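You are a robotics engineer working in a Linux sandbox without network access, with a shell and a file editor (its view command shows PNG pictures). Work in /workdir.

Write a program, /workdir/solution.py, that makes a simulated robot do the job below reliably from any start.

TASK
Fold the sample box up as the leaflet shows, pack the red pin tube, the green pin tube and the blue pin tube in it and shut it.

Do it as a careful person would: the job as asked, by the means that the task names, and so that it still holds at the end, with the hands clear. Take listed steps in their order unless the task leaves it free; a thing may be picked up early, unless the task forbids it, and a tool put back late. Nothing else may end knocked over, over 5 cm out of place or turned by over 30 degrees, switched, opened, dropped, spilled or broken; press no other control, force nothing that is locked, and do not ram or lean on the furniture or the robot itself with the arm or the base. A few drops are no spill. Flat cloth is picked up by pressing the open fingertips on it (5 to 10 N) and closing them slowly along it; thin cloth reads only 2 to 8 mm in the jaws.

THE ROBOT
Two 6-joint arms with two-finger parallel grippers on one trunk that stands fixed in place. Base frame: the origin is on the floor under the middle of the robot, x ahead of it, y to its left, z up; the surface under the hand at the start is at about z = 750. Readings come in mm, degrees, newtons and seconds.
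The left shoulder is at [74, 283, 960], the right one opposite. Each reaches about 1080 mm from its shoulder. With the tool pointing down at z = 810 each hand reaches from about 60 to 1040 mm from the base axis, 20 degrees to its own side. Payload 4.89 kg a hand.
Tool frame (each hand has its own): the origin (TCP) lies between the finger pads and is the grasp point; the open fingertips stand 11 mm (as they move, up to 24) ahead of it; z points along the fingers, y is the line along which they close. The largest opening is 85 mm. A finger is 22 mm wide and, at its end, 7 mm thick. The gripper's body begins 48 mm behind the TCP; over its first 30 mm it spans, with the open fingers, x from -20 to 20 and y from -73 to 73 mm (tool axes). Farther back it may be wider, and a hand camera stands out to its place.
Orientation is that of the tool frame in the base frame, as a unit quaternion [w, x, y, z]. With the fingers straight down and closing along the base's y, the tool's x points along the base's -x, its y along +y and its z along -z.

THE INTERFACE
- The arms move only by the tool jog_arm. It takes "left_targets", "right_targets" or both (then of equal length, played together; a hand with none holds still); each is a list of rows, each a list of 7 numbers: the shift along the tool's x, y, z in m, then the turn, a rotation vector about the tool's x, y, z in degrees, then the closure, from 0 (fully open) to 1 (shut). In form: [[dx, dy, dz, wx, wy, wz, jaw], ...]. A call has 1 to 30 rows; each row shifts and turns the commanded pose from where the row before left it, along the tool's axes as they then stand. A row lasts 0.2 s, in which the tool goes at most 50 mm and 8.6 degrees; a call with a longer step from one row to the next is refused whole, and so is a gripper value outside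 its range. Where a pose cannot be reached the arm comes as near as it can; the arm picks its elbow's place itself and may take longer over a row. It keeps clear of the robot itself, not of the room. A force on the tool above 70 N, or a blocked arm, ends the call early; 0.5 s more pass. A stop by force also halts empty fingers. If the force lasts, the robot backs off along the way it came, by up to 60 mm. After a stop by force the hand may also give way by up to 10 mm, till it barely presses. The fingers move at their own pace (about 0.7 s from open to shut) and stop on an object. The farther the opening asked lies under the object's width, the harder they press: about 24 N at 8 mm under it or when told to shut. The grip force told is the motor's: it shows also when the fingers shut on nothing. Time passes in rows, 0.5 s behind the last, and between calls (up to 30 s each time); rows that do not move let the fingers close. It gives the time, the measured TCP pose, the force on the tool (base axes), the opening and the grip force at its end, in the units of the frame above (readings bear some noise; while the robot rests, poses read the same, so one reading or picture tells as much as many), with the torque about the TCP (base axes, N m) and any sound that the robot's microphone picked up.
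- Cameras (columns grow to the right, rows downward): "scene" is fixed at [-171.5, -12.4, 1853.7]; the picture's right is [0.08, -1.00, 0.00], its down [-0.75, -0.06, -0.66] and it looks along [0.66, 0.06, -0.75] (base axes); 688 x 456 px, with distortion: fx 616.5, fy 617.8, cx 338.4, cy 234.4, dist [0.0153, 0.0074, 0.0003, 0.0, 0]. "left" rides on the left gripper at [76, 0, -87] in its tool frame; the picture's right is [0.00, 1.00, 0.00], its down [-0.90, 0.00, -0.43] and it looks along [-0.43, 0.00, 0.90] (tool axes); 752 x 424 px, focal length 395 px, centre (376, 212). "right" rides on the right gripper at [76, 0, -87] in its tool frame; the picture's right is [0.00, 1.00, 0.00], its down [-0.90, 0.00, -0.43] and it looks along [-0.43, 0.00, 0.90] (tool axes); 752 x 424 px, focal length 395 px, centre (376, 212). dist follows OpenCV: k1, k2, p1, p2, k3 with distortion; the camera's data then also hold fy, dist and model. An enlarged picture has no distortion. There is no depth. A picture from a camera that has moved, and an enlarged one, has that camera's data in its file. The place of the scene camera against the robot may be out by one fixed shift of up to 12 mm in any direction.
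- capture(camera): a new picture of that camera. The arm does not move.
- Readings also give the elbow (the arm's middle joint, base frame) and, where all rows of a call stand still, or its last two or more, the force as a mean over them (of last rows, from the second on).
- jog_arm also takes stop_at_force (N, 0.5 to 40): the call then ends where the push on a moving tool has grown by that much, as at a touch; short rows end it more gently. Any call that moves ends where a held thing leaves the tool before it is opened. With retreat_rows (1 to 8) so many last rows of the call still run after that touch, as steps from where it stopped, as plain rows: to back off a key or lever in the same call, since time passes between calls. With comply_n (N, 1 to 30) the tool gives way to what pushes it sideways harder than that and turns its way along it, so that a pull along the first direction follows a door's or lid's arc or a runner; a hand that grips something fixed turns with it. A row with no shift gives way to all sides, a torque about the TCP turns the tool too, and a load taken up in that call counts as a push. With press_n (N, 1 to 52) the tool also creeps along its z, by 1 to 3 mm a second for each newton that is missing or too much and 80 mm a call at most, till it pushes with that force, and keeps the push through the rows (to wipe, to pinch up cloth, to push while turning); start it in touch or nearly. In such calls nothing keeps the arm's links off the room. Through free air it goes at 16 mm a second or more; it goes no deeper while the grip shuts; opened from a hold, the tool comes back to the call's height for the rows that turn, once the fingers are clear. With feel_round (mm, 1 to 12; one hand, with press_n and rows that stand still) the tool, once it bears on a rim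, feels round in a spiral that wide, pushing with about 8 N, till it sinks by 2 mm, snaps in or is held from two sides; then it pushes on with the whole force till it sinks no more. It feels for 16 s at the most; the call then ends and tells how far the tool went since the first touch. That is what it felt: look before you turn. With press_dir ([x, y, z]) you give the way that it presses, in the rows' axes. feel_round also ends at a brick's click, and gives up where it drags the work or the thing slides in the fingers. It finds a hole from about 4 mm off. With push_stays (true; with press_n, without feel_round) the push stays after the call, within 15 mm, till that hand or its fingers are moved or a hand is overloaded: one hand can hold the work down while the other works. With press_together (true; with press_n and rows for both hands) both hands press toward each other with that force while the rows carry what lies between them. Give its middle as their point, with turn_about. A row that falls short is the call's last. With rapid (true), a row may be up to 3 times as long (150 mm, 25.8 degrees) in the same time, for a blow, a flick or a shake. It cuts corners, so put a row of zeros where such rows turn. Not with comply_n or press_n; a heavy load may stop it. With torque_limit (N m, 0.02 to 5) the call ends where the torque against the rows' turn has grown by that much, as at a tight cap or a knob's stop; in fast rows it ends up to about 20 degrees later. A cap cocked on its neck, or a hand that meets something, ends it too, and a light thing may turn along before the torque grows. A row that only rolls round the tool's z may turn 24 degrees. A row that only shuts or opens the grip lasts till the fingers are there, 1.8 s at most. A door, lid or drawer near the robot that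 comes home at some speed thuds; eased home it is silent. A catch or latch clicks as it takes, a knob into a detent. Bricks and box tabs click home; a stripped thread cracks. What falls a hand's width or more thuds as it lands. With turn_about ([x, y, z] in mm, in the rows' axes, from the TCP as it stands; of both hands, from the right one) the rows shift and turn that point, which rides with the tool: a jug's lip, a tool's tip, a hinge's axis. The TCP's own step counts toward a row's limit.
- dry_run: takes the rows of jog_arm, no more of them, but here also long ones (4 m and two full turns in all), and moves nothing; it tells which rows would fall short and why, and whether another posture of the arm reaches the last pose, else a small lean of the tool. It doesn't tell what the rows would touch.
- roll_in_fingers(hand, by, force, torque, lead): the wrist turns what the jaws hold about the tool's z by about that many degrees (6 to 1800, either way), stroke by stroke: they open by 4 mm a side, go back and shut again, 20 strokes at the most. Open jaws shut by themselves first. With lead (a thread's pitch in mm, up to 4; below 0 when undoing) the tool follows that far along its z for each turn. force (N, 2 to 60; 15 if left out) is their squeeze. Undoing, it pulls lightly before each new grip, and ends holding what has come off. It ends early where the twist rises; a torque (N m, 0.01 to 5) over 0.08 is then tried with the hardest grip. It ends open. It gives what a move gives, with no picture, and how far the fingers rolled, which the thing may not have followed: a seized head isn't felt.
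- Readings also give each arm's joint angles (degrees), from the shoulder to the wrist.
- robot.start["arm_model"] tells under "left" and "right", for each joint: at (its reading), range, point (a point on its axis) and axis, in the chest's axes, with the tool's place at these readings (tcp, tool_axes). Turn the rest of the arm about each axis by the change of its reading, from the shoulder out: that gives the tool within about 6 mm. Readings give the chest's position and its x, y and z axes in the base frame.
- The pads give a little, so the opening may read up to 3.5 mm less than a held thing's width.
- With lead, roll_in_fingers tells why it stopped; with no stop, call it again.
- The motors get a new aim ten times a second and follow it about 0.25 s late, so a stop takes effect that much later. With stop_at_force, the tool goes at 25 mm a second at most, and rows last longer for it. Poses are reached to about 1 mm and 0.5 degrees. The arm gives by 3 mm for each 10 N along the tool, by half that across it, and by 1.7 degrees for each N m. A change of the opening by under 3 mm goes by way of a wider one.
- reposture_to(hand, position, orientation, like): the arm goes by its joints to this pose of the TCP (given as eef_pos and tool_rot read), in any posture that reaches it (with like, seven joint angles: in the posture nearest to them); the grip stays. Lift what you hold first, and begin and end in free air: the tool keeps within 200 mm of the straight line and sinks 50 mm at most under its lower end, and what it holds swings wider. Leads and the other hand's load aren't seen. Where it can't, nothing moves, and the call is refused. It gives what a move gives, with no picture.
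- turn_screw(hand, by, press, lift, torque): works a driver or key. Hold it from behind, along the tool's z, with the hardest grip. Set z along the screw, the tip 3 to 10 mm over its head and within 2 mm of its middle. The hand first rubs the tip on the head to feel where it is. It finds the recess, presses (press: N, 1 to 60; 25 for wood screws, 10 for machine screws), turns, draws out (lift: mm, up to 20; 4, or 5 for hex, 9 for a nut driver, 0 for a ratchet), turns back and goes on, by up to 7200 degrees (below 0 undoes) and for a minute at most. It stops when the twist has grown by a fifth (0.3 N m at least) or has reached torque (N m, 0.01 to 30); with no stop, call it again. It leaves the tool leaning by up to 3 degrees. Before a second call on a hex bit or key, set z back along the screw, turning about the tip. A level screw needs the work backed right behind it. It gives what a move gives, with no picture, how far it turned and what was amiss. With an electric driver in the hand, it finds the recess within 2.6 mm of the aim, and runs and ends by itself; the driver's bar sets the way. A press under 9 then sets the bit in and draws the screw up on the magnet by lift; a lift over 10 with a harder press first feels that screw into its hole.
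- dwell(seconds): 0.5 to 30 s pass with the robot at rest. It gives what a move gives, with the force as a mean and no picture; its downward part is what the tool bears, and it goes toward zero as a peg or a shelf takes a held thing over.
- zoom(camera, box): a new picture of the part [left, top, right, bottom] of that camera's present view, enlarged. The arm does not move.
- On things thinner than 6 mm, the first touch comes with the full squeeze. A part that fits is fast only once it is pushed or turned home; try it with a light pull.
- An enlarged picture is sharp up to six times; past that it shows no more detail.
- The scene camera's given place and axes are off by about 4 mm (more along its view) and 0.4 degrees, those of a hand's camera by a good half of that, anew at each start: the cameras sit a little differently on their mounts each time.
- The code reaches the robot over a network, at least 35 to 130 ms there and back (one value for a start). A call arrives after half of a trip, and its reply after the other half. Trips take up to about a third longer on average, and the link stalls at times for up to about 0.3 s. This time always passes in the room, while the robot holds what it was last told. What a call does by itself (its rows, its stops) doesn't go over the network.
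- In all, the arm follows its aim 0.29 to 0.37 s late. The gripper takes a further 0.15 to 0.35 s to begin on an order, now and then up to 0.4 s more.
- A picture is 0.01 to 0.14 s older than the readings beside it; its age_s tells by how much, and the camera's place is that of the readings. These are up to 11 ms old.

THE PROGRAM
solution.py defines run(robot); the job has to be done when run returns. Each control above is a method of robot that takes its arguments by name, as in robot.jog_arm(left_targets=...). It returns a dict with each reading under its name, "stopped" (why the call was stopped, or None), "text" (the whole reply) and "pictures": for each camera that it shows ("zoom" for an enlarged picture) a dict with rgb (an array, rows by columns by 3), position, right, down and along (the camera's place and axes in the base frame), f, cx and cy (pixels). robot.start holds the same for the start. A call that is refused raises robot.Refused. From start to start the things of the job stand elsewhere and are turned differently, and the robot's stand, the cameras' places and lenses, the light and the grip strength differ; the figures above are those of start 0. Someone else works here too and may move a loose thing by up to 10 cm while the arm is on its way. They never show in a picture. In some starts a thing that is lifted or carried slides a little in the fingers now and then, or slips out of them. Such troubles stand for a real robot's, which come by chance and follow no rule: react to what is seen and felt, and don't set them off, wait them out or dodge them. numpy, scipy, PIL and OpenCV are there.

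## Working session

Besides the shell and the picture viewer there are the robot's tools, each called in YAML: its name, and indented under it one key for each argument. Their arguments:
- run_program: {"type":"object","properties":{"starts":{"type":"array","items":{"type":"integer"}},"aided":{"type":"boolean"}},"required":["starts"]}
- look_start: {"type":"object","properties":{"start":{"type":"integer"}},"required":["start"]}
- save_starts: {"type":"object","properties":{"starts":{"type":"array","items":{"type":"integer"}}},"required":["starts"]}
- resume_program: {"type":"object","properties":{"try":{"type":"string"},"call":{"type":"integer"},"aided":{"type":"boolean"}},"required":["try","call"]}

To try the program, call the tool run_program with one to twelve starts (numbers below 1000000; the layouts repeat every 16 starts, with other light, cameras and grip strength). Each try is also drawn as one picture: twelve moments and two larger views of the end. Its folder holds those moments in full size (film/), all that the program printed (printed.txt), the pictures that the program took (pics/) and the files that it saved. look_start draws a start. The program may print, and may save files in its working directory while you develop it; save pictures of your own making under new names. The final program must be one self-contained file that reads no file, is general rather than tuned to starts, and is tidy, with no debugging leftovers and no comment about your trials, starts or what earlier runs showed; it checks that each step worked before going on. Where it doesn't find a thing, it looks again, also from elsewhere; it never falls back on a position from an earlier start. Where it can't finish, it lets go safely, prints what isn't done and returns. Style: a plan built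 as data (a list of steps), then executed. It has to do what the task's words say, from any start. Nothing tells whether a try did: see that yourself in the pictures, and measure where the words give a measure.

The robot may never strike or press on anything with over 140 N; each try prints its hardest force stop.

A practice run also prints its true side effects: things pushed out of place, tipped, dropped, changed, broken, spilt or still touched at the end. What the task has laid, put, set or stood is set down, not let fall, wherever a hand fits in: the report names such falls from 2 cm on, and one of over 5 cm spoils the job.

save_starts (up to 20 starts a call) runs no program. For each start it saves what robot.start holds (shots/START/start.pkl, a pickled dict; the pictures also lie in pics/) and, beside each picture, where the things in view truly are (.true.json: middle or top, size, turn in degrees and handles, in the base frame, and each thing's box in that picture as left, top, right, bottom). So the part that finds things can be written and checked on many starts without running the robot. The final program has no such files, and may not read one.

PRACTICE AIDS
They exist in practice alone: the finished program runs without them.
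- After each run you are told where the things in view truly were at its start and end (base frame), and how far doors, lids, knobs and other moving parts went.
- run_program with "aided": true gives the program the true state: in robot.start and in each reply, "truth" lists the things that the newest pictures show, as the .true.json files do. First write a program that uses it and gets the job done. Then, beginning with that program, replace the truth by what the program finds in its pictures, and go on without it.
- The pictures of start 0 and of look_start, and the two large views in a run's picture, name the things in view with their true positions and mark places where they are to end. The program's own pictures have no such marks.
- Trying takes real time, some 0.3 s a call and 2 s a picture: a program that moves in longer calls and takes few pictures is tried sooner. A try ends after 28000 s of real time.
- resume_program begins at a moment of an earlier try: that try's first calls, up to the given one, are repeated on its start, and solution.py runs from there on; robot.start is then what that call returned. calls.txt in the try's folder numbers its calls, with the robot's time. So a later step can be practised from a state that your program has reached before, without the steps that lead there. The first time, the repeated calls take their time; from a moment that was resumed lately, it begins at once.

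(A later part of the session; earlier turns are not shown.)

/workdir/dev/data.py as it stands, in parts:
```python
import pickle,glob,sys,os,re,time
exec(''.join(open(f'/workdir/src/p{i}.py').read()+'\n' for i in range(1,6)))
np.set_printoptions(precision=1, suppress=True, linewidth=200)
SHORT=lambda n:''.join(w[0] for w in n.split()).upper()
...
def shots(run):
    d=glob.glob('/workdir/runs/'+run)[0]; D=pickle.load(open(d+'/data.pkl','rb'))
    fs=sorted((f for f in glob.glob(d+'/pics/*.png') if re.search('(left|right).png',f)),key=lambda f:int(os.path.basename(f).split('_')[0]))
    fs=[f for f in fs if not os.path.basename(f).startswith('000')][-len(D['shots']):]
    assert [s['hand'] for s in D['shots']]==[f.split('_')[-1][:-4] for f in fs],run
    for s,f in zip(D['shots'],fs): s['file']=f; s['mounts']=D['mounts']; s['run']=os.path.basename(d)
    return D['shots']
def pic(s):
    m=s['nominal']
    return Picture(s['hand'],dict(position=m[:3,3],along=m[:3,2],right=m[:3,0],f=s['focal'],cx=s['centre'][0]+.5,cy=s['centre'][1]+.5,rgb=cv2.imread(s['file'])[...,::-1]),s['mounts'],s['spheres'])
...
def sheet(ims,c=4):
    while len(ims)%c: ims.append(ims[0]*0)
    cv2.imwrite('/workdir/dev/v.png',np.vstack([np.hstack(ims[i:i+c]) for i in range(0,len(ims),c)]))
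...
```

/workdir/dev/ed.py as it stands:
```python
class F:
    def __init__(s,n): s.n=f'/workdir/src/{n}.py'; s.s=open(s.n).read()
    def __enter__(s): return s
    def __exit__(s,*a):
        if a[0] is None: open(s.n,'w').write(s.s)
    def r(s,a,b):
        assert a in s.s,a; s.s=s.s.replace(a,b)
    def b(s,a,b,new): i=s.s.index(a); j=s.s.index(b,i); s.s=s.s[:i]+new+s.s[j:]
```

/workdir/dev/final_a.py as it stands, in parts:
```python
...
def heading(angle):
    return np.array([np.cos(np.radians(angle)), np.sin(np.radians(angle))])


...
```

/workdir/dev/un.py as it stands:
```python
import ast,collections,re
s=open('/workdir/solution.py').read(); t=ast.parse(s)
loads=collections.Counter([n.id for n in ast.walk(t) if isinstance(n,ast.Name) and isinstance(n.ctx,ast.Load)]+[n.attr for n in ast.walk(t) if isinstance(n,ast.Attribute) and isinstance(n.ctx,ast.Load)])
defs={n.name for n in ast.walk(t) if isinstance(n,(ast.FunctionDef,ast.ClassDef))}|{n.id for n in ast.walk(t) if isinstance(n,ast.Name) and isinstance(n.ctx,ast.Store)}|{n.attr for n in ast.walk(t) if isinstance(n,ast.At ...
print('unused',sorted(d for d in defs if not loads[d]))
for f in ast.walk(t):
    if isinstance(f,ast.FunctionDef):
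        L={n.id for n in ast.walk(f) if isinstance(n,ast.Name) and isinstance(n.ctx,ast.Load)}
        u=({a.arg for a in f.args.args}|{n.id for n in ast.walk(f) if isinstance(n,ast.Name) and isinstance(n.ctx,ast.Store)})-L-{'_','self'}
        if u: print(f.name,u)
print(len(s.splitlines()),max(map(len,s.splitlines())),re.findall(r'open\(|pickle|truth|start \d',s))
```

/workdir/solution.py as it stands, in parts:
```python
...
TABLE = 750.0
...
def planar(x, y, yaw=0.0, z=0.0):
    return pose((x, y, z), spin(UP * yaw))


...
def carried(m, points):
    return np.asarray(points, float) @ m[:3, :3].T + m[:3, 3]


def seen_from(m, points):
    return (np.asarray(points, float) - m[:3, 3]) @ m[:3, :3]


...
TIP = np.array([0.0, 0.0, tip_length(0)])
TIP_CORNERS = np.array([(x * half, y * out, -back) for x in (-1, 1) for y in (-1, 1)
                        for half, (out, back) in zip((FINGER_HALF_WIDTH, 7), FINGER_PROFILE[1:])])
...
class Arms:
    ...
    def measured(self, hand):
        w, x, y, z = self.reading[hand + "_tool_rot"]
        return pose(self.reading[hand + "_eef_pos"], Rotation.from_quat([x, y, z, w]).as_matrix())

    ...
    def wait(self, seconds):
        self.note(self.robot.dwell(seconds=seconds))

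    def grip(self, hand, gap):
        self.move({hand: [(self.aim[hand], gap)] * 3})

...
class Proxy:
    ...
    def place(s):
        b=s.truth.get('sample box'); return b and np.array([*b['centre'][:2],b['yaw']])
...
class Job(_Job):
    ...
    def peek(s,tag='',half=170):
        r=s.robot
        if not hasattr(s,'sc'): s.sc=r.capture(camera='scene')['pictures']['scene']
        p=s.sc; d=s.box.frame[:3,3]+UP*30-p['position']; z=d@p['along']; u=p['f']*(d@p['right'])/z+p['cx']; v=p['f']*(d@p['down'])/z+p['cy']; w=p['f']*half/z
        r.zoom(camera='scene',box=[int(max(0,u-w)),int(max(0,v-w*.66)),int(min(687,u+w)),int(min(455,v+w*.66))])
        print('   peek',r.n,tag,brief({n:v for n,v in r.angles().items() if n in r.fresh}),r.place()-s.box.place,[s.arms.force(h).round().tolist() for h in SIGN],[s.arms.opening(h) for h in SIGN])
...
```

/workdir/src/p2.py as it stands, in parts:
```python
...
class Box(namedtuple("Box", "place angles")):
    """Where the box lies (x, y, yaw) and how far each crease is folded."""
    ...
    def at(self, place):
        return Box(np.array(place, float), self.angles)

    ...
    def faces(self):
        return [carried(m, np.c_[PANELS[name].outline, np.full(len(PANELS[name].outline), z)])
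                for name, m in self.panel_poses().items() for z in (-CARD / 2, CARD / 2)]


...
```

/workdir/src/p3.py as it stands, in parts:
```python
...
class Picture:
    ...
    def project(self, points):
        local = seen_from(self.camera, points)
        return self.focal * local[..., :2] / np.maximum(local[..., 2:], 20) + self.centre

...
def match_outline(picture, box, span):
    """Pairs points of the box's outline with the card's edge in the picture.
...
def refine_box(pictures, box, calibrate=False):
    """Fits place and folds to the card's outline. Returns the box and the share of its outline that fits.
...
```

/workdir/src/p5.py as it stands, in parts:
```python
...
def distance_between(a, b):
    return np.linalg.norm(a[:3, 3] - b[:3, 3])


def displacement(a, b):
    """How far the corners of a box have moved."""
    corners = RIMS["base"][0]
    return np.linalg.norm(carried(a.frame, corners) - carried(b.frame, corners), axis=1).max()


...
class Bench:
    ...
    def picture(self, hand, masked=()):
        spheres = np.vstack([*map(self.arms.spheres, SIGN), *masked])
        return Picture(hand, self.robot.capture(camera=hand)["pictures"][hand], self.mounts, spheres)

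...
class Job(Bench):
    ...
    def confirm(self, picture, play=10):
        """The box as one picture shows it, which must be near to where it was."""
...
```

```bash
cd /workdir/dev; cat l; for s in 124 130 126 123 127; do echo == $s; ./l "064_start$s" "roll the front" "pack the red" | cut -c1-230 | head -24; done; ls ../runs/064_start124
```

```text
#!/usr/bin/env python3
import sys,glob,re
d=sorted(glob.glob('/workdir/runs/'+sys.argv[1]))[-1]; t=open(d+'/log.txt').read()
t=re.sub(r'\n      err',' err',t); t=re.sub(r'(?m)^(not )?done:.*\n','',t); t=re.sub(r'np.float64|array| cpu0\.\d|True ','',t); t=re.sub(r' +',' ',t).replace('[ ','[').replace('. ',' ').replace('.]',']')
if len(sys.argv)>2: t=t[max(0,t.find(sys.argv[2])-8):]
if len(sys.argv)>3: t=t[:t.find(sys.argv[3])]
print('\n'.join(l[:200] for l in t.splitlines()))
== 124

## 411 roll the front wall over the ears and lock its tabs
 cast 35 right [-25 46 6] lean 120 40
 ridge 427 opening 9.2 [-76 -53 49] 21
 > 435 heard: click, click
 look 453 t916 [653.9 21 -43.4] FW92 WT63 IW112 RS86 RFE86 RBE94 LS88 LFE86 LBE94 cpu9.4
## 453 
== 130

## 359 roll the front wall over the ears and lock its tabs
 cast 34 right [-25 46 6] lean 120 40
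 ridge 375 opening 9.2 [-76 -53 49] 21
 > 386 heard: click, click
 look 406 t841 [702.2 108.4 -14.9] FW92 WT61 IW112 RS85 RFE84 RBE92 LS86 LFE82 LBE94 cpu6.8
## 406 
== 126

## 349 roll the front wall over the ears and lock its tabs
 cast 34 right [-25 46 6] lean 120 40
 ! 362 stopped in row 30 (right hand): the held thing left the tool; the commanded pose is now the measured one [[-1.3, 1.0, 5.3], [-0.4, 0.2, 3.1]]
 ridge 365 opening 9.1 [-76 -53 49] 21
 > 379 heard: click, click
 look 401 t838 [673.6 133 -15.1] FW90 WT64 IW108 RS86 RFE82 RBE92 LS88 LFE84 LBE92 cpu6.7
## 401 
== 123

## 321 roll the front wall over the ears and lock its tabs
 cast 35 right [-25 46 6] lean 120 40
 ! 334 stopped in row 27 (right hand): the held thing left the tool; the commanded pose is now the measured one [[-1.2, 1.6, 4.8], [-1.2, -1.9, 1.8]]
 ! 335 stopped in row 5 (right hand): the held thing left the tool; the commanded pose is now the measured one [[-2.2, -0.5, 5.5], [0.5, -0.5, -0.1]]
 ridge 338 opening 9.4 [-76 -53 49] 21
 > 344 heard: click, click
 look 362 t802 [640.7 193.8 -50.8] FW92 WT63 IW112 RS90 RFE86 RBE90 LS86 LFE86 LBE94 cpu6.6
## 362 
== 127

## 353 roll the front wall over the ears and lock its tabs
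 cast 35 right [-25 46 6] lean 120 40
 ! 364 stopped in row 30 (right hand): the held thing left the tool; the commanded pose is now the measured one [[-3.6, -0.7, 5.7], [-0.3, -0.6, 3.5]]
 ridge 367 opening 9.3 [-76 -53 49] 21
 > 373 heard: click, click
 look 389 t826 [701.8 116.3 315 ] FW92 WT100 IW76 RS86 RFE82 RBE94 LS86 LFE84 LBE92 cpu8.5
## 389 
calls.txt
data.pkl
film
film.png
log.txt
pics
printed.txt
solution.py
```

```bash
cd /workdir; cat src/t_dev.py
```

```text
import pickle,sys,time,traceback
np.set_printoptions(precision=1, suppress=True, linewidth=200)
SHORT=lambda n:''.join(w[0] for w in n.split()).upper()
def brief(a): return ' '.join(f'{SHORT(n)}{v:.0f}' for n,v in a.items() if abs(v)>1.5)
class Proxy:
    def __init__(s,r): s.r=r; s.dry=0; s.n=RESUME['call'] if RESUME else 0; s.Refused=r.Refused; s.start=r.start; s.truth={}; s.fresh={}; s.t=0; s.when={}
    def __getattr__(s,name):
        def call(**kw):
            s.n+=1; r=getattr(s.r,name)(**kw); s.t=r.get('time') or s.t
            if r.get('truth') is not None and r.get('pictures'):
                s.fresh={t['name'].replace('sample box ','').replace('lid wing','wing').replace('lid flap','flap'):t for t in r['truth']}; s.truth.update(s.fresh); s.when.update(dict.fromkeys(s.fresh,s.n))
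            if name=='dry_run':
                if 'meet' in r['text']: print('   dry',s.n,r['text'][:150].replace('\n',' '))
                s.dry=1; return r
            if r.get('stopped'): print('   !',s.n,r['stopped'][:110],[r.get(h+'_force') for h in SIGN])
            for l in r['text'].splitlines():
                if l.startswith('heard') or 'short' in l and 'joints allow' not in l: print('   >',s.n,l[:150])
            return r
        return call
    def angles(s): return {n:s.truth[n]['now'] for n in PANELS if n in s.truth and 'now' in s.truth[n] and s.when[n]>=s.n-1}
    def place(s):
        b=s.truth.get('sample box'); return b and np.array([*b['centre'][:2],b['yaw']])
_Job=Job
class Job(_Job):
    shots=[]; states=[]
    def picture(s,hand,masked=()):
        p=super().picture(hand,masked); r=s.robot
        s.shots.append(dict(call=r.n,hand=hand,nominal=p.nominal,focal=p.focal,centre=p.centre,spheres=np.vstack([s.arms.spheres(h) for h in SIGN]+list(masked)),aim=dict(s.arms.aim),gap=dict(s.arms.gap),truth=dict(r.truth),fresh=list(r.fresh),box=s.box and tuple(s.box),why=sys._getframe(1).f_code.co_name+'/'+sys._getframe(2).f_code.co_name,step=STEP[0]))
        return p
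    def peek(s,tag='',half=170):
        r=s.robot
        if not hasattr(s,'sc'): s.sc=r.capture(camera='scene')['pictures']['scene']
        p=s.sc; d=s.box.frame[:3,3]+UP*30-p['position']; z=d@p['along']; u=p['f']*(d@p['right'])/z+p['cx']; v=p['f']*(d@p['down'])/z+p['cy']; w=p['f']*half/z
        r.zoom(camera='scene',box=[int(max(0,u-w)),int(max(0,v-w*.66)),int(min(687,u+w)),int(min(455,v+w*.66))])
        print('   peek',r.n,tag,brief({n:v for n,v in r.angles().items() if n in r.fresh}),r.place()-s.box.place,[s.arms.force(h).round().tolist() for h in SIGN],[s.arms.opening(h) for h in SIGN])
    def locate(s,pictures):
        r=s.robot
        if TRUE_FOLDS: s.box=s.box.folded({n:(v if abs(v)>1.5 else 0) for n,v in r.angles().items()})
        t0=time.process_time(); ok=super().locate(pictures)
        print(f'   look {r.n} t{r.t:.0f}',ok,s.box.place,brief(s.box.angles),f'cpu{time.process_time()-t0:.1f}')
        if r.truth: print('      err',wrap(s.box.place-r.place()),' '.join(f'{SHORT(n)}{v:.0f}({s.box.angles[n]-v:+.0f})' for n,v in r.angles().items() if abs(s.box.angles[n]-v)>4))
        return ok
    def follow(s,paths,step=8,turn=8):
        if not (PEEK and STEP[0].startswith(tuple(PEEK.split(',')))): return super().follow(paths,step,turn)
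        n=max(map(len,paths.values()))
        if n<16 and "stand" in STEP[0] or n<3: super().follow(paths,step,turn); return s.peek()
        k=4 if n>20 else 2
        for i in range(0,n,k): super().follow({h:p[i:i+k] or p[-1:] for h,p in paths.items()},step,turn); s.peek(f'{i+k}/{n}')
    def cast(s,stroke):
        c=super().cast(stroke)
        if c.worker: print('   cast',round(c.score),c.worker,seen_from(s.box.frame,carried(c.hold,TIP)).round(),'lean',round(wrap(bearing(-c.hold[:2,2])-s.box.place[2])),round(np.degrees(np.arccos(-c.hold[2,2]))))
        return c
    def inspect(s,hand,colour):
        p=super().inspect(hand,colour); m=s.tubes[colour]; t=s.robot.truth.get(colour+' pin tube')
        print('   tube',s.robot.n,colour,m[:3,3],round(bearing(m[:2,0])),'in box',seen_from(s.box.frame,m[:3,3])[:2],t and ('err',seen_from(m,t['centre']),round(wrap(bearing(m[:2,0])-t['yaw']+180),1)))
        return p
    def ridge_pose(s,hand):
        m=super().ridge_pose(hand); print('   ridge',s.robot.n,'opening',s.arms.opening(OTHER[hand]),seen_from(s.box.frame,carried(m,TIP)).round(),round(s.freedom(hand,[(m,0)]))); return m
    def holds_tube(s,h):
        x=super().holds_tube(h); s.width=s.arms.opening(h) if x else getattr(s,'width',0); return x
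    def note_packed(s,c,n):
        super().note_packed(c,n); t=s.robot.truth; print('   packed',s.width,[(k[0],m[:2,3],round((bearing(m[:2,0])+90)%180-90,1),t and seen_from(planar(*s.robot.place()),t[k+' pin tube']['centre'])[:2]) for k,m in s.packed.items()])
STEP=['']
_carry=carry_out
def carry_out(job,step):
    outer=STEP[0]; STEP[0]=step.name
    if RESUME and not RESUME.get('on'):
        if step.name!=RESUME['step']: return True
        RESUME['on']=True; st=pickle.loads(RESUME['state'])
        job.mounts.update(st['mounts']); job.box=Box(*st['box']); job.leaflet=Leaflet.__new__(Leaflet); job.leaflet.__dict__=st['leaflet']; job.__dict__.update(st['rest']); job.surveyed=True
    if STOP and step.name.startswith(STOP): raise SystemExit
    print('##',job.robot.n,step.name)
    if job.leaflet: job.states.append(dict(call=job.robot.n,step=step.name,state=pickle.dumps(dict(mounts=job.mounts,box=tuple(job.box),leaflet=job.leaflet.__dict__,rest={k:v for k,v in job.__dict__.items() if k not in ('robot','arms','mounts','box','leaflet','sc')}))))
    JOB[:]=[job]
    try: return _carry(job,step)
    finally:
        STEP[0]=outer
        if step.name.startswith('bring'): print('##',job.robot.n,outer)
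_run=run; JOB=[]
def run(robot):
    out=sys.stdout; sys.stdout=open('log.txt','w')
    try: _run(Proxy(robot))
    except SystemExit: pass
    except Exception: print(traceback.format_exc())
    sys.stdout.close(); sys.stdout=out
    pickle.dump(dict(shots=Job.shots,states=Job.states,mounts=JOB and JOB[0].mounts),open('data.pkl','wb'))
```

```bash
cd /workdir/dev; ./mk final; cp ../solution.py final_b.py; cat > /tmp/e.py <<'EOF'
exec(open('ed.py').read())
with F('p5') as f:
    f.r('''            for gap in (8, 0, 8, 12):
                if self.arms.clicks < 2:
                    self.arms.grip(worker, gap)
                    self.arms.wait(1)
''','''            for gap in (8, 0, 8):
                if self.arms.clicks < 2:
                    self.arms.grip(worker, gap)
                    self.arms.wait(1)
            self.arms.grip(worker, 12)
            self.arms.wait(3)
''')
EOF
python3 /tmp/e.py; cat > x5.py <<'EOF'

_J2=Job
class Job(_J2):
    def press(s,hand,touch,depth):
        super().press(hand,touch,depth); s.peek('pressed'); print('    tip',seen_from(planar(*s.robot.place(),z=TABLE),carried(s.arms.measured(hand),TIP+TIP_CORNERS)).round(1).tolist())
    def release(s,hand,height=35):
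        s.peek('before release'); super().release(hand,height); s.peek('released')
EOF
./mk "resume=064_start130:roll the" stop=pack extra=x5.py
```

```text
064_start130 call 359 roll the front wall over the ears and lock its tabs
```

resume_program:
  try: "064_start130"
  call: 359
  aided: true

```text
start 130: the program ran to its end; ended at 827 s after 57 calls; force stops 0; side effects: none; picture: runs/065_start130/film.png
truly, at the start (base frame, mm): sample box middle [774.0, 191.0, 751.0], turned -92.0 degrees; red pin tube middle [644.0, -185.0, 760.0], turned -102.0 degrees; sample box inside top [776.0, 191.0, 753.0], turned -92.0 degrees; green pin tube middle [721.0, -77.0, 760.0], turned -87.0 degrees; blue pin tube middle [833.0, -149.0, 760.0], turned 14.0 degrees; sample box inner wall middle [654.0, 195.0, 751.0], turned to 0.0 degrees (shut 90.0, open 0.0); sample box wall top middle [676.0, 194.0, 751.0], turned to -0.0 degrees (shut 90.0, open 0.0); sample box front wall middle [698.0, 194.0, 751.0], turned to -0.0 degrees (shut 90.0, open 0.0); sample box left front ear middle [701.0, 309.0, 751.0], turned to 0.0 degrees (shut 90.0, open 0.0); sample box right front ear middle [693.0, 78.0, 751.0], turned to 0.0 degrees (shut 90.0, open 0.0); sample box left side middle [778.0, 307.0, 751.0], turned to 0.0 degrees (shut 90.0, open 0.0); sample box right side middle [770.0, 76.0, 751.0], turned to 0.0 degrees (shut 90.0, open 0.0); sample box back wall middle [850.0, 189.0, 751.0], turned to -0.0 degrees (shut 90.0, open 0.0); sample box left back ear middle [853.0, 304.0, 751.0], turned to 0.0 degrees (shut 90.0, open 0.0); sample box right back ear middle [845.0, 73.0, 751.0], turned to 0.0 degrees (shut 90.0, open 0.0)
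truly, at the end (base frame, mm): sample box middle [701.0, 109.0, 751.0], turned -15.0 degrees; red pin tube middle [644.0, -185.0, 760.0], turned -102.0 degrees; sample box inside top [701.0, 111.0, 753.0], turned -15.0 degrees; green pin tube middle [767.0, -221.0, 760.0], turned -180.0 degrees; blue pin tube middle [833.0, -149.0, 760.0], turned 14.0 degrees; sample box wall top middle [687.0, 57.0, 790.0], turned to 84.8 degrees (shut 90.0, open 0.0); sample box front wall middle [686.0, 54.0, 771.0], turned to 89.2 degrees (shut 90.0, open 0.0); sample box inner wall middle [688.0, 61.0, 772.0], turned to 94.1 degrees (shut 90.0, open 0.0); sample box left back ear middle [641.0, 178.0, 771.0], turned to 93.5 degrees (shut 90.0, open 0.0); sample box left lid wing middle [636.0, 280.0, 752.0], turned to -0.0 degrees (shut 90.0, open 0.0); sample box lid middle [738.0, 250.0, 752.0], turned to 0.0 degrees (shut 90.0, open 0.0); sample box left side middle [607.0, 134.0, 771.0], turned to 88.7 degrees (shut 90.0, open 0.0); sample box lid flap middle [755.0, 314.0, 752.0], turned to -0.0 degrees (shut 90.0, open 0.0); sample box back wall middle [720.0, 182.0, 752.0], turned to 0.0 degrees (shut 90.0, open 0.0); sample box right side middle [795.0, 84.0, 771.0], turned to 88.7 degrees (shut 90.0, open 0.0); sample box right back ear middle [787.0, 141.0, 771.0], turned to 91.5 degrees (shut 90.0, open 0.0)
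truly, parts that move: sample box inner wall turns from 90 (shut) to 0 (open) degrees: 0 at the start, 0 to 124.6 on the way, 94.1 at the end; sample box wall top turns from 90 (shut) to 0 (open) degrees: -0 at the start, -0 to 84.9 on the way, 84.8 at the end; sample box front wall turns from 90 (shut) to 0 (open) degrees: -0 at the start, -0.1 to 90.8 on the way, 89.2 at the end; sample box left front ear turns from 90 (shut) to 0 (open) degrees: 0 at the start, -20.7 to 150.4 on the way, 89.5 at the end; sample box right front ear turns from 90 (shut) to 0 (open) degrees: 0 at the start, -13.6 to 151.9 on the way, 89.5 at the end; sample box left side turns from 90 (shut) to 0 (open) degrees: 0 at the start, 0 to 143.1 on the way, 88.7 at the end; sample box right side turns from 90 (shut) to 0 (open) degrees: 0 at the start, 0 to 140.6 on the way, 88.7 at the end; sample box back wall turns from 90 (shut) to 0 (open) degrees: -0 at the start, -0.3 to 0.4 on the way, 0 at the end
```

```bash
cd /workdir/dev; cat ../runs/065*/log.txt | cut -c1-330
```

```text
done: find the blank, the leaflet and the tubes
done: feel how far the table reaches
done: fold up the first side
done: fold up the second side
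done: fold in the right front ear
done: fold in the right back ear
done: fold in the left front ear
done: fold in the left back ear
done: straighten the left side
done: straighten the right side
done: stand the front wall up
## 360 roll the front wall over the ears and lock its tabs
   cast 34 right [-25.  46.   6.] lean 120 40
   peek 368 pressed FW46 WT2 IW39 RS83 RBE92 LS84 LFE83 LBE94 [-0.1  0.   0.1] [[-7.0, -4.0, 28.0], [1.0, 0.0, 0.0]] [0.0, 83.9]
    tip [[-13.7, 46.9, 8.4], [-16.9, 44.3, 19.0], [-17.4, 53.4, 2.0], [-26.1, 60.5, 2.9], [-32.8, 36.0, 8.4], [-29.0, 37.4, 18.9], [-36.5, 42.4, 2.0], [-38.2, 53.5, 2.8]]
   ! 375 stopped in row 29 (right hand): the held thing left the tool; the commanded pose is now the measured one [[0.2, 2.2, 4.7], [0.9, -2.4, 0.2]]
   peek 378 before release FW91 WT56 IW122 RS86 RFE90 RBE92 LS86 LFE90 LBE94 [-0.4  1.   0.1] [[-2.0, -2.0, 37.0], [2.0, 2.0, 2.0]] [0.0, 9.2]
   peek 380 released FW91 WT58 IW121 RS87 RFE90 RBE92 LS87 LFE90 LBE94 [-0.4  1.   0.1] [[0.0, -0.0, 0.0], [-1.0, 1.0, 3.0]] [0.0, 9.2]
   ridge 380 opening 9.2 [-76. -53.  49.] 20
   peek 389 pressed FW91 WT60 IW119 RS87 RFE90 RBE92 LS87 LFE90 LBE94 [-0.4 -0.   0.1] [[-2.0, 1.0, 33.0], [2.0, -1.0, 3.0]] [0.0, 9.2]
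    tip [[-70.9, -41.9, 47.2], [-68.8, -46.0, 57.5], [-79.1, -41.9, 41.9], [-89.4, -45.9, 44.1], [-70.9, -63.9, 47.1], [-68.8, -60.0, 57.4], [-79.2, -63.9, 41.7], [-89.4, -59.9, 44.0]]
   > 391 heard: click, click
   peek 394 before release FW90 WT85 IW94 RS89 RFE90 RBE92 LS89 LFE90 LBE94 [-0.4 -0.   0.1] [[-1.0, 3.0, 30.0], [-1.0, 0.0, -0.0]] [0.0, 11.6]
   peek 396 released FW89 WT85 IW94 RS89 RFE90 RBE92 LS89 LFE90 LBE94 [-0.4 -0.   0.1] [[-1.0, -0.0, 0.0], [0.0, 0.0, 1.0]] [0.0, 11.6]
   peek 403 before release FW89 WT85 IW94 RS89 RFE90 RBE92 LS89 LFE90 LBE94 [-0.4  1.   0.1] [[-0.0, 0.0, -0.0], [0.0, 1.0, 0.0]] [83.7, 48.2]
   peek 405 released FW89 WT85 IW94 RS89 RFE90 RBE92 LS89 LFE90 LBE94 [0.6 2.  0.1] [[-0.0, -1.0, 0.0], [0.0, -0.0, 1.0]] [83.7, 48.2]
   peek 406 before release FW89 WT85 IW94 RS89 RFE90 RBE92 LS89 LFE90 LBE94 [0.6 2.  0.1] [[-0.0, -1.0, 0.0], [0.0, -0.0, 1.0]] [83.7, 48.2]
   peek 408 released FW89 WT85 IW94 RS89 RFE90 RBE92 LS89 LFE90 LBE94 [0.6 2.  0.1] [[-0.0, 0.0, 0.0], [-0.0, 0.0, 0.0]] [83.7, 48.2]
   look 416 t827 True [701.5 108.3 -14.7] FW92 WT61 IW112 RS85 RFE84 RBE92 LS86 LFE82 LBE94 cpu6.9
      err [ 0.5 -0.7  0.3] WT85(-24) IW94(+18) RFE90(-6) LFE90(-7)
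done: roll the front wall over the ears and lock its tabs
```

```bash
cd /workdir/dev; ./l 064_start127 "pack the red" "pack the green"; echo; ./l 064_start130 "pack the blue" "push in the left"; echo; ./l 064_start123 "fold up the left wing" "fold up the flap"; echo; ./l 064_start122 "fold up the right wing" "fold up the flap"; grep -h "packed" ../runs/064*/log.txt | sed 's/np.float64//g;s/array//g;s/, {}//g' | tr -s ' ' | awk 'NR%6==0' | cut -c1-150
```

```text
## 389 pack the red pin tube
 tube 394 red [467.5 26.6 750 ] -92 in box [-102.4 -229 ] None
 tube 413 red [700.3 109.7 753 ] -45 in box [3.7 -5.8] None
 packed 20.1 [('r', ([5., -4]), (-0.0), {})]
 look 421 t886 [701.9 116.4 315.1] FW92 WT100 IW76 RS86 RFE82 RBE94 LS86 LFE84 LBE92
 tube 426 red [700.5 109.6 753 ] -45 in box [3.8 -5.8] None
 tube 442 red [698.4 113 753 ] -45 in box [-0.2 -4.9] None
 packed 20.0 [('r', ([1 , -3.4]), (0.4), {})]
 look 450 t927 [701.7 116.4 315 ] FW92 WT100 IW76 RS86 RFE82 RBE94 LS86 LFE84 LBE92
## 450 push the red pin tube to the front
 tube 465 red [687.8 101.8 753 ] -45 in box [0.5 -20.1] None
 packed 20.0 [('r', ([1.1, -18.8]), (-0.3), {})]
 look 475 t964 [701.7 116.4 315 ] FW92 WT100 IW76 RS86 RFE82 RBE94 LS86 LFE84 LBE92
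## 475 


## 515 pack the blue pin tube
 tube 520 blue [831.7 -149.7 750 ] -166 in box [191.5 -216 ] None
 tube 536 blue [714.1 143.6 753 ] 165 in box [2.5 37.2] None
 packed 19.9 [('r', ([-0.1, -24.3]), (-2.0), {}), ('g', ([5 , -3.4]), (-1.3), {}), ('b', ([4.2, 38.6]), (0.2), {})]
 look 546 t1063 [702.4 108.2 -14.9] FW92 WT61 IW112 RS85 RFE84 RBE92 LS86 LFE82 LBE94
 tube 551 blue [714.1 143.6 753 ] 165 in box [2.2 37.2] None
 tube 569 blue [709.3 145 753 ] 165 in box [-2.8 37.3] None
 packed 20.1 [('r', ([-0.1, -24.1]), (-2.0), {}), ('g', ([4.7, -3.2]), (-1.3), {}), ('b', ([-0.6, 38.8]), (0.3), {})]
 look 579 t1106 [702.3 108.4 -14.9] FW92 WT61 IW112 RS85 RFE84 RBE92 LS86 LFE82 LBE94
## 579 push the blue pin tube to the front
 tube 596 blue [705.2 129.2 753 ] 164 in box [-2.5 20.9] None
 packed 20.1 [('r', ([-0.4, -24.1]), (-1.9), {}), ('g', ([6.2, -4.8]), (-0.2), {}), ('b', ([-1.1, 22.5]), (-1.1), {})]
 look 604 t1148 [702.4 108.1 -14.9] FW92 WT61 IW112 RS85 RFE84 RBE92 LS86 LFE82 LBE94
## 604 push in the right back ear
 look 621 t1182 [702.3 108.2 -14.9] FW92 WT61 IW112 RS90 RFE84 RBE94 LS86 LFE82 LBE94 cpu2.5
## 621 


## 556 fold up the left wing
## 556 bring the lid within reach of both hands
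 look 573 t1182 [539.6 111.9 -50 ] FW92 WT63 IW112 RS90 RFE86 RBE96 LS90 LFE86 LBE94
## 573 fold up the left wing
 cast 46 left [30 155 4] lean -60 15
 look 602 t1249 [544.1 107 -49.7] FW92 WT63 IW112 RS90 RFE86 RBE96 LS90 LFE86 LBE94 LW96 cpu3.8
## 602 fold up the right wing
 cast 46 right [-30 155 4] lean 120 15
fold up the right wing: the box is not where it was
 look 626 t1292 [543.9 106.9 -49.8] FW92 WT63 IW112 RS90 RFE86 RBE96 LS90 LFE86 LBE94 LW96
 cast 46 right [-30 155 4] lean -120 15
 look 656 t1362 [544.8 106.9 -49.8] FW92 WT63 IW112 RS90 RFE86 RBE96 RW92 LS90 LFE86 LBE94 LW96 cpu3.0
## 656 


## 663 fold up the right wing
 cast 43 left [-30 155 5] lean -120 27
 dry 673 left hand would fall short: row 9, 10, 11, 12, 13, 14, 15 (row 9: the arm would meet the other arm; short by 12.0 mm and 5.0 degrees; another posture 
 look 698 t1397 [598.7 49.4 -43.3] FW94 WT76 IW98 RS92 RFE84 RBE94 LS91 LFE84 LBE90 LW96 cpu3.0
 cast 43 left [-30 155 5] lean -120 27
 dry 706 left hand would fall short: row 9, 10, 11, 12, 13, 14, 15 (row 9: the arm would meet the other arm; short by 15.0 mm and 6.0 degrees; another posture 
 look 731 t1475 [597.6 51.2 -43.3] FW94 WT76 IW98 RS92 RFE84 RBE94 RW94 LS91 LFE84 LBE90 LW96 cpu4.1
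## 731 
 packed 20.2 [('r', ([ 3.5, -22. ]), (0.3)), ('g', ([0.3, 1.9]), (-0.1)), ('b', ([ 1.1, 24. ]), (-0.9))]
 packed 19.7 [('r', ([ 3.6, -23.5]), (2.2)), ('g', ([-0.7, 0.1]), (0.9)), ('b', ([-1.2, 22.8]), (1.0))]
 packed 20.0 [('r', ([ -2.4, -22.9]), (0.2)), ('g', ([ 7.7, -2.4]), (2.3)), ('b', ([ 1.3, 22.2]), (0.8))]
 packed 20.0 [('r', ([ -0.4, -20.9]), (2.6)), ('g', ([-1.5, 1.5]), (2.8)), ('b', ([ 1.2, 24.7]), (0.8))]
 packed 20.0 [('r', ([ 0.4, -21.1]), (-1.0)), ('g', ([-3.3, 1.2]), (-0.1)), ('b', ([ 0.3, 21.5]), (0.2))]
 packed 19.9 [('r', ([ 4.4, -23.8]), (-0.1)), ('g', ([ 1.3, -2.4]), (-0.4)), ('b', ([ 0.9, 23.2]), (-1.3))]
 packed 20.1 [('r', ([ 0.1, -19.2]), (0.4)), ('g', ([ 1.3, -0.3]), (1.1)), ('b', ([-2.9, 23.4]), (-0.8))]
 packed 20.0 [('r', ([ 4. , -20.7]), (1.4)), ('g', ([ 2.1, -2.3]), (-0.5)), ('b', ([ 0.3, 38.7]), (0.1))]
 packed 20.2 [('r', ([ 2.1, -22.3]), (1.5)), ('g', ([2.7, 0.2]), (0.2)), ('b', ([ 0.2, 39.4]), (0.4))]
 packed 19.9 [('r', ([ 0.4, -18.4]), (-0.1)), ('g', ([1.3, 2.7]), (0.1)), ('b', ([ 0.8, 41.1]), (-0.2))]
 packed 19.9 [('r', ([ -0.1, -24.3]), (-2.0)), ('g', ([ 5. , -3.4]), (-1.3)), ('b', ([ 4.2, 38.6]), (0.2))]
 packed 20.0 [('r', ([ 3., -21.]), (2.3)), ('g', ([-0.8, 1.6]), (0.6))]
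```

```bash
cd /workdir/dev; cat > g7.py <<'EOF'
exec(open('data.py').read())
from multiprocessing import Pool
def one(run):
    out=[]
    for s in shots(os.path.basename(run)):
        if not s['why'].startswith(('pin','carry')): continue
        p=pic(s); b0=Box(*s['box']); box=refine_box([p],b0)[0]
        span = round(6 * p.focal / distance_between(p.camera, box.frame)); _,m,_,n=match_outline(p,box,span)
        out.append((round(len(m)/max(n,1),2),int(n),round(displacement(box,b0),1),s['run'],s['call'],s['step']))
    return out
with Pool(2) as P: R=sum(P.map(one,sorted(glob.glob('/workdir/runs/064*'))),[])
bad=sorted(R)[:6]+sorted(R,key=lambda r:-r[2])[:3]
ims=[]
for r in bad:
    print(*r); s=next(s for s in shots(r[3]) if s['call']==r[4]); p=pic(s); im=cv2.imread(s['file']); im[p.free==0]//=2
    for f in Box(*s['box']).faces()[1::2]: cv2.polylines(im,[np.int32(p.project(f)*16)],True,(0,255,0),1,cv2.LINE_AA,4)
    ims.append(im[:,120:-120])
sheet(ims,3)
EOF
OMP_NUM_THREADS=1 python3 g7.py
```

```text
0.58 307 0.3 064_start123 611 fold up the right wing
0.63 315 1.1 064_start123 330 roll the front wall over the ears and lock its tabs
0.71 268 0.9 064_start123 635 fold up the right wing
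0.79 263 0.3 064_start123 161 fold in the right front ear
0.85 61 3.6 064_start127 490 pack the green pin tube
0.87 251 0.4 064_start128 181 fold in the right front ear
0.98 45 4.9 064_start125 393 pack the red pin tube
0.9 61 4.8 064_start125 446 pack the green pin tube
0.91 89 4.6 064_start130 528 pack the blue pin tube
```

View /workdir/dev/v.png

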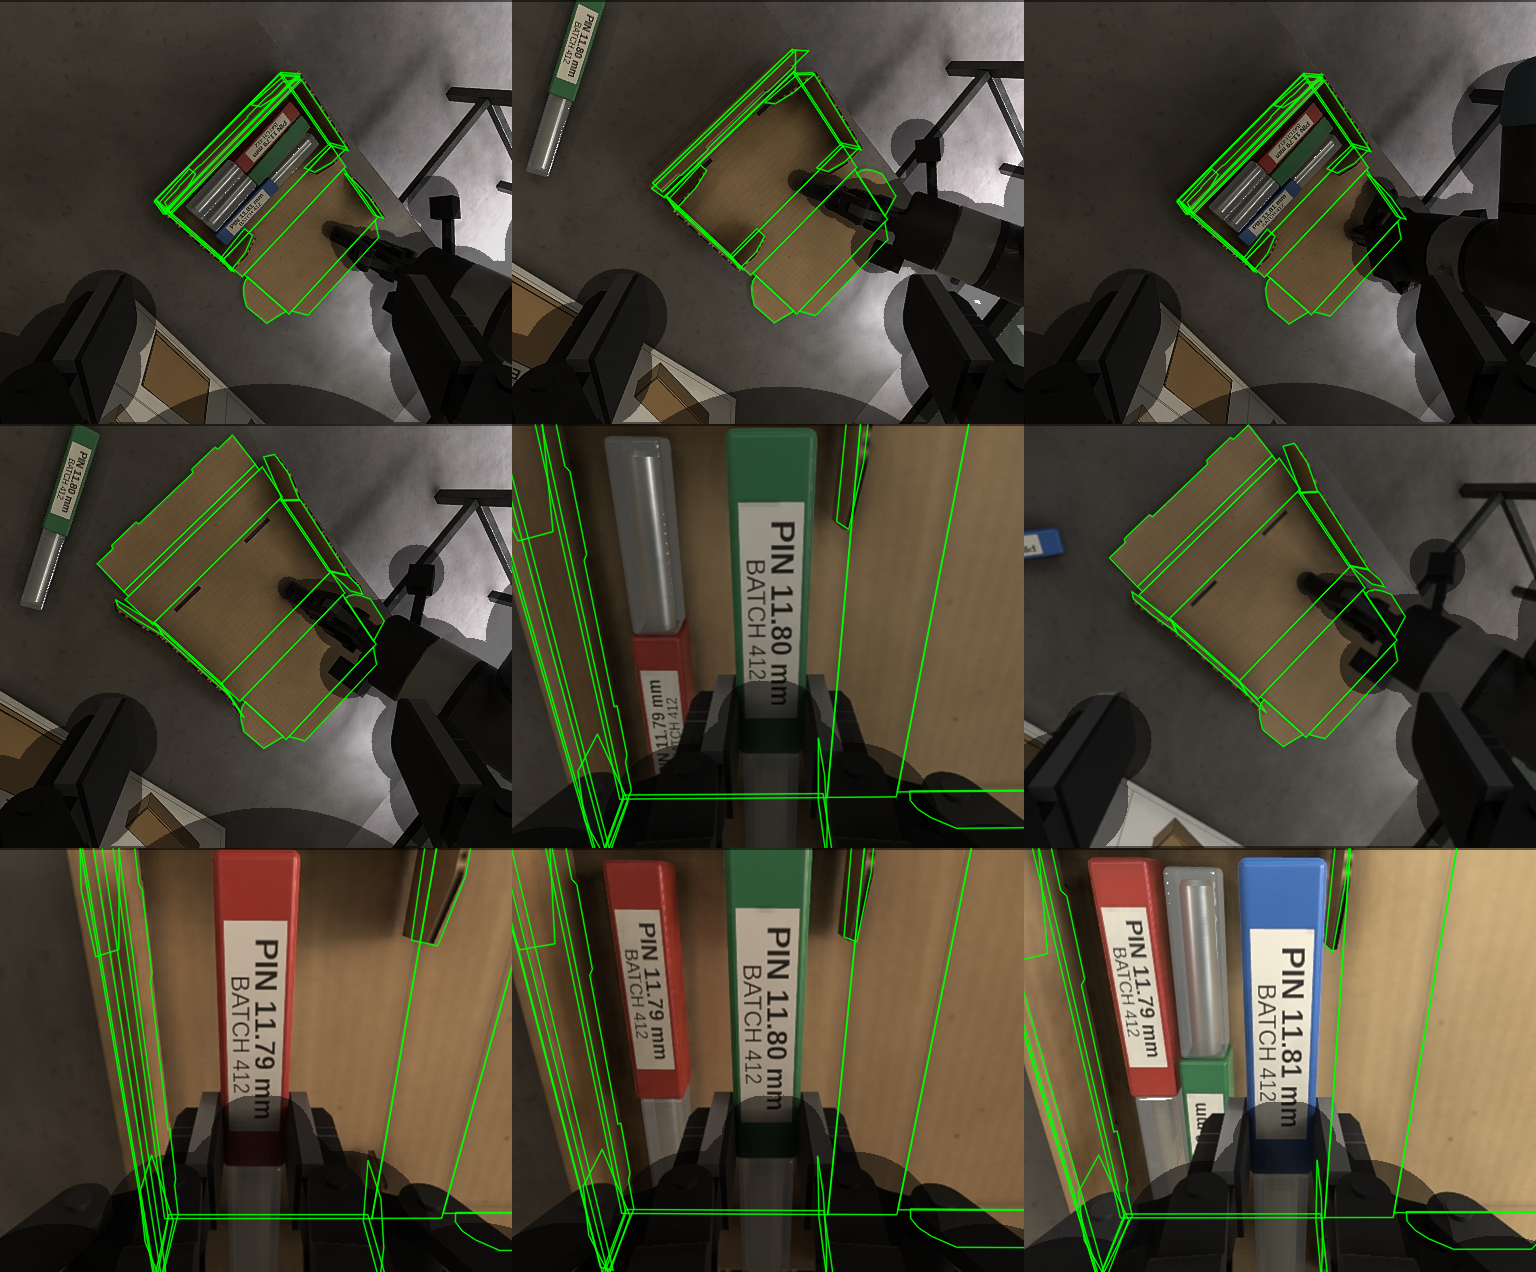

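```bash
cd /workdir/dev; cat > g8.py <<'EOF'
src=open('data.py').read().replace("exec(''.join(open(f'/workdir/src/p{i}.py').read()+'\\n' for i in range(1,6)))","exec(''.join(open(f'/workdir/src/p{i}.py').read()+'\\n' for i in range(1,6)).replace('drop.max(1) > 8','drop.max(1) > TH'))")
exec(src)
from multiprocessing import Pool
THS=(8,5,3)
def conf(p,b0):
    box=refine_box([p],b0)[0]
    span = round(6 * p.focal / distance_between(p.camera, box.frame)); _,m,_,n=match_outline(p,box,span)
    return len(m)/max(n,1),displacement(box,b0),box
def one(run):
    global TH
    out=[]; rng=np.random.default_rng(1)
    for s in shots(os.path.basename(run)):
        if not s['why'].startswith(('pin','carry')): continue
        p=pic(s); b0=Box(*s['box']); bs=[b0.at(b0.place+(*(rng.uniform(18,100)*heading(rng.uniform(0,360))),rng.normal(0,4))) for _ in range(2)]; row=[]
        for TH in THS: row.append([conf(p,b)[:2] for b in [b0]+bs])
        out.append((s['why'][:3],row))
    return out
with Pool(2) as P: R=sum(P.map(one,sorted(glob.glob('/workdir/runs/06[14]*'))),[])
np.set_printoptions(precision=2)
for why,play in (('pin',10),('car',7)):
    A=np.array([r[1] for r in R if r[0]==why])
    for k,th in enumerate(THS):
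        w=A[:,k,1:].reshape(-1,2); w=w[w[:,1]<play]
        print(why,th,len(A),'true share',np.sort(A[:,k,0,0])[:8],'disp',np.sort(A[:,k,0,1])[-4:],'| wrong share',np.sort(w[:,0])[-8:])
EOF
time OMP_NUM_THREADS=1 python3 g8.py
```

```text
pin 8 364 true share [0.58 0.62 0.63 0.71 0.72 0.75 0.79 0.8 ] disp [1.69 1.71 1.93 1.97] | wrong share [0.11 0.11 0.18 0.19 0.19 0.2  0.23 0.36]
pin 5 364 true share [0.63 0.64 0.64 0.73 0.82 0.82 0.87 0.88] disp [1.69 1.76 1.93 1.99] | wrong share [0.13 0.19 0.2  0.2  0.22 0.28 0.38 0.47]
pin 3 364 true share [0.65 0.66 0.66 0.74 0.83 0.83 0.88 0.89] disp [1.71 1.76 1.93 1.99] | wrong share [0.12 0.15 0.19 0.2  0.2  0.22 0.41 0.44]
car 8 76 true share [0.84 0.85 0.86 0.88 0.89 0.89 0.9  0.9 ] disp [4.84 4.89 5.13 5.74] | wrong share [0.03 0.03 0.03 0.03 0.08 0.1  0.11 0.15]
car 5 76 true share [0.84 0.85 0.88 0.89 0.9  0.9  0.91 0.91] disp [4.85 4.89 5.04 5.74] | wrong share [0.04 0.05 0.05 0.05 0.08 0.1  0.12 0.74]
car 3 76 true share [0.84 0.85 0.88 0.89 0.9  0.9  0.91 0.91] disp [4.85 4.89 5.   5.79] | wrong share [0.05 0.05 0.06 0.08 0.1  0.12 0.18 0.74]
real	5m15.682s
user	10m20.500s
sys	0m0.617s
```

```bash
cd /workdir/dev; cat > /tmp/e.py <<'EOF'
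exec(open('ed.py').read())
with F('p5') as f:
    f.r('''    def confirm(self, picture, play=10):
        """The box as one picture shows it, which must be near to where it was."""''','''    def confirm(self, picture, play=10, share=0.47):
        """The box as one picture shows it. That share of its outline must be found near to where it was."""''')
    f.r('len(matched) <= 0.62 * in_view','len(matched) <= share * in_view')
    f.r('self.confirm(self.picture(hand), 7)','self.confirm(self.picture(hand), 8, 0.62)')
EOF
python3 /tmp/e.py; ./mk final; python3 un.py; ./mk
```

```text
unused ['_']
feel_table {'attempt'}
bring {'attempt'}
pack {'attempt'}
1727 120 []
```

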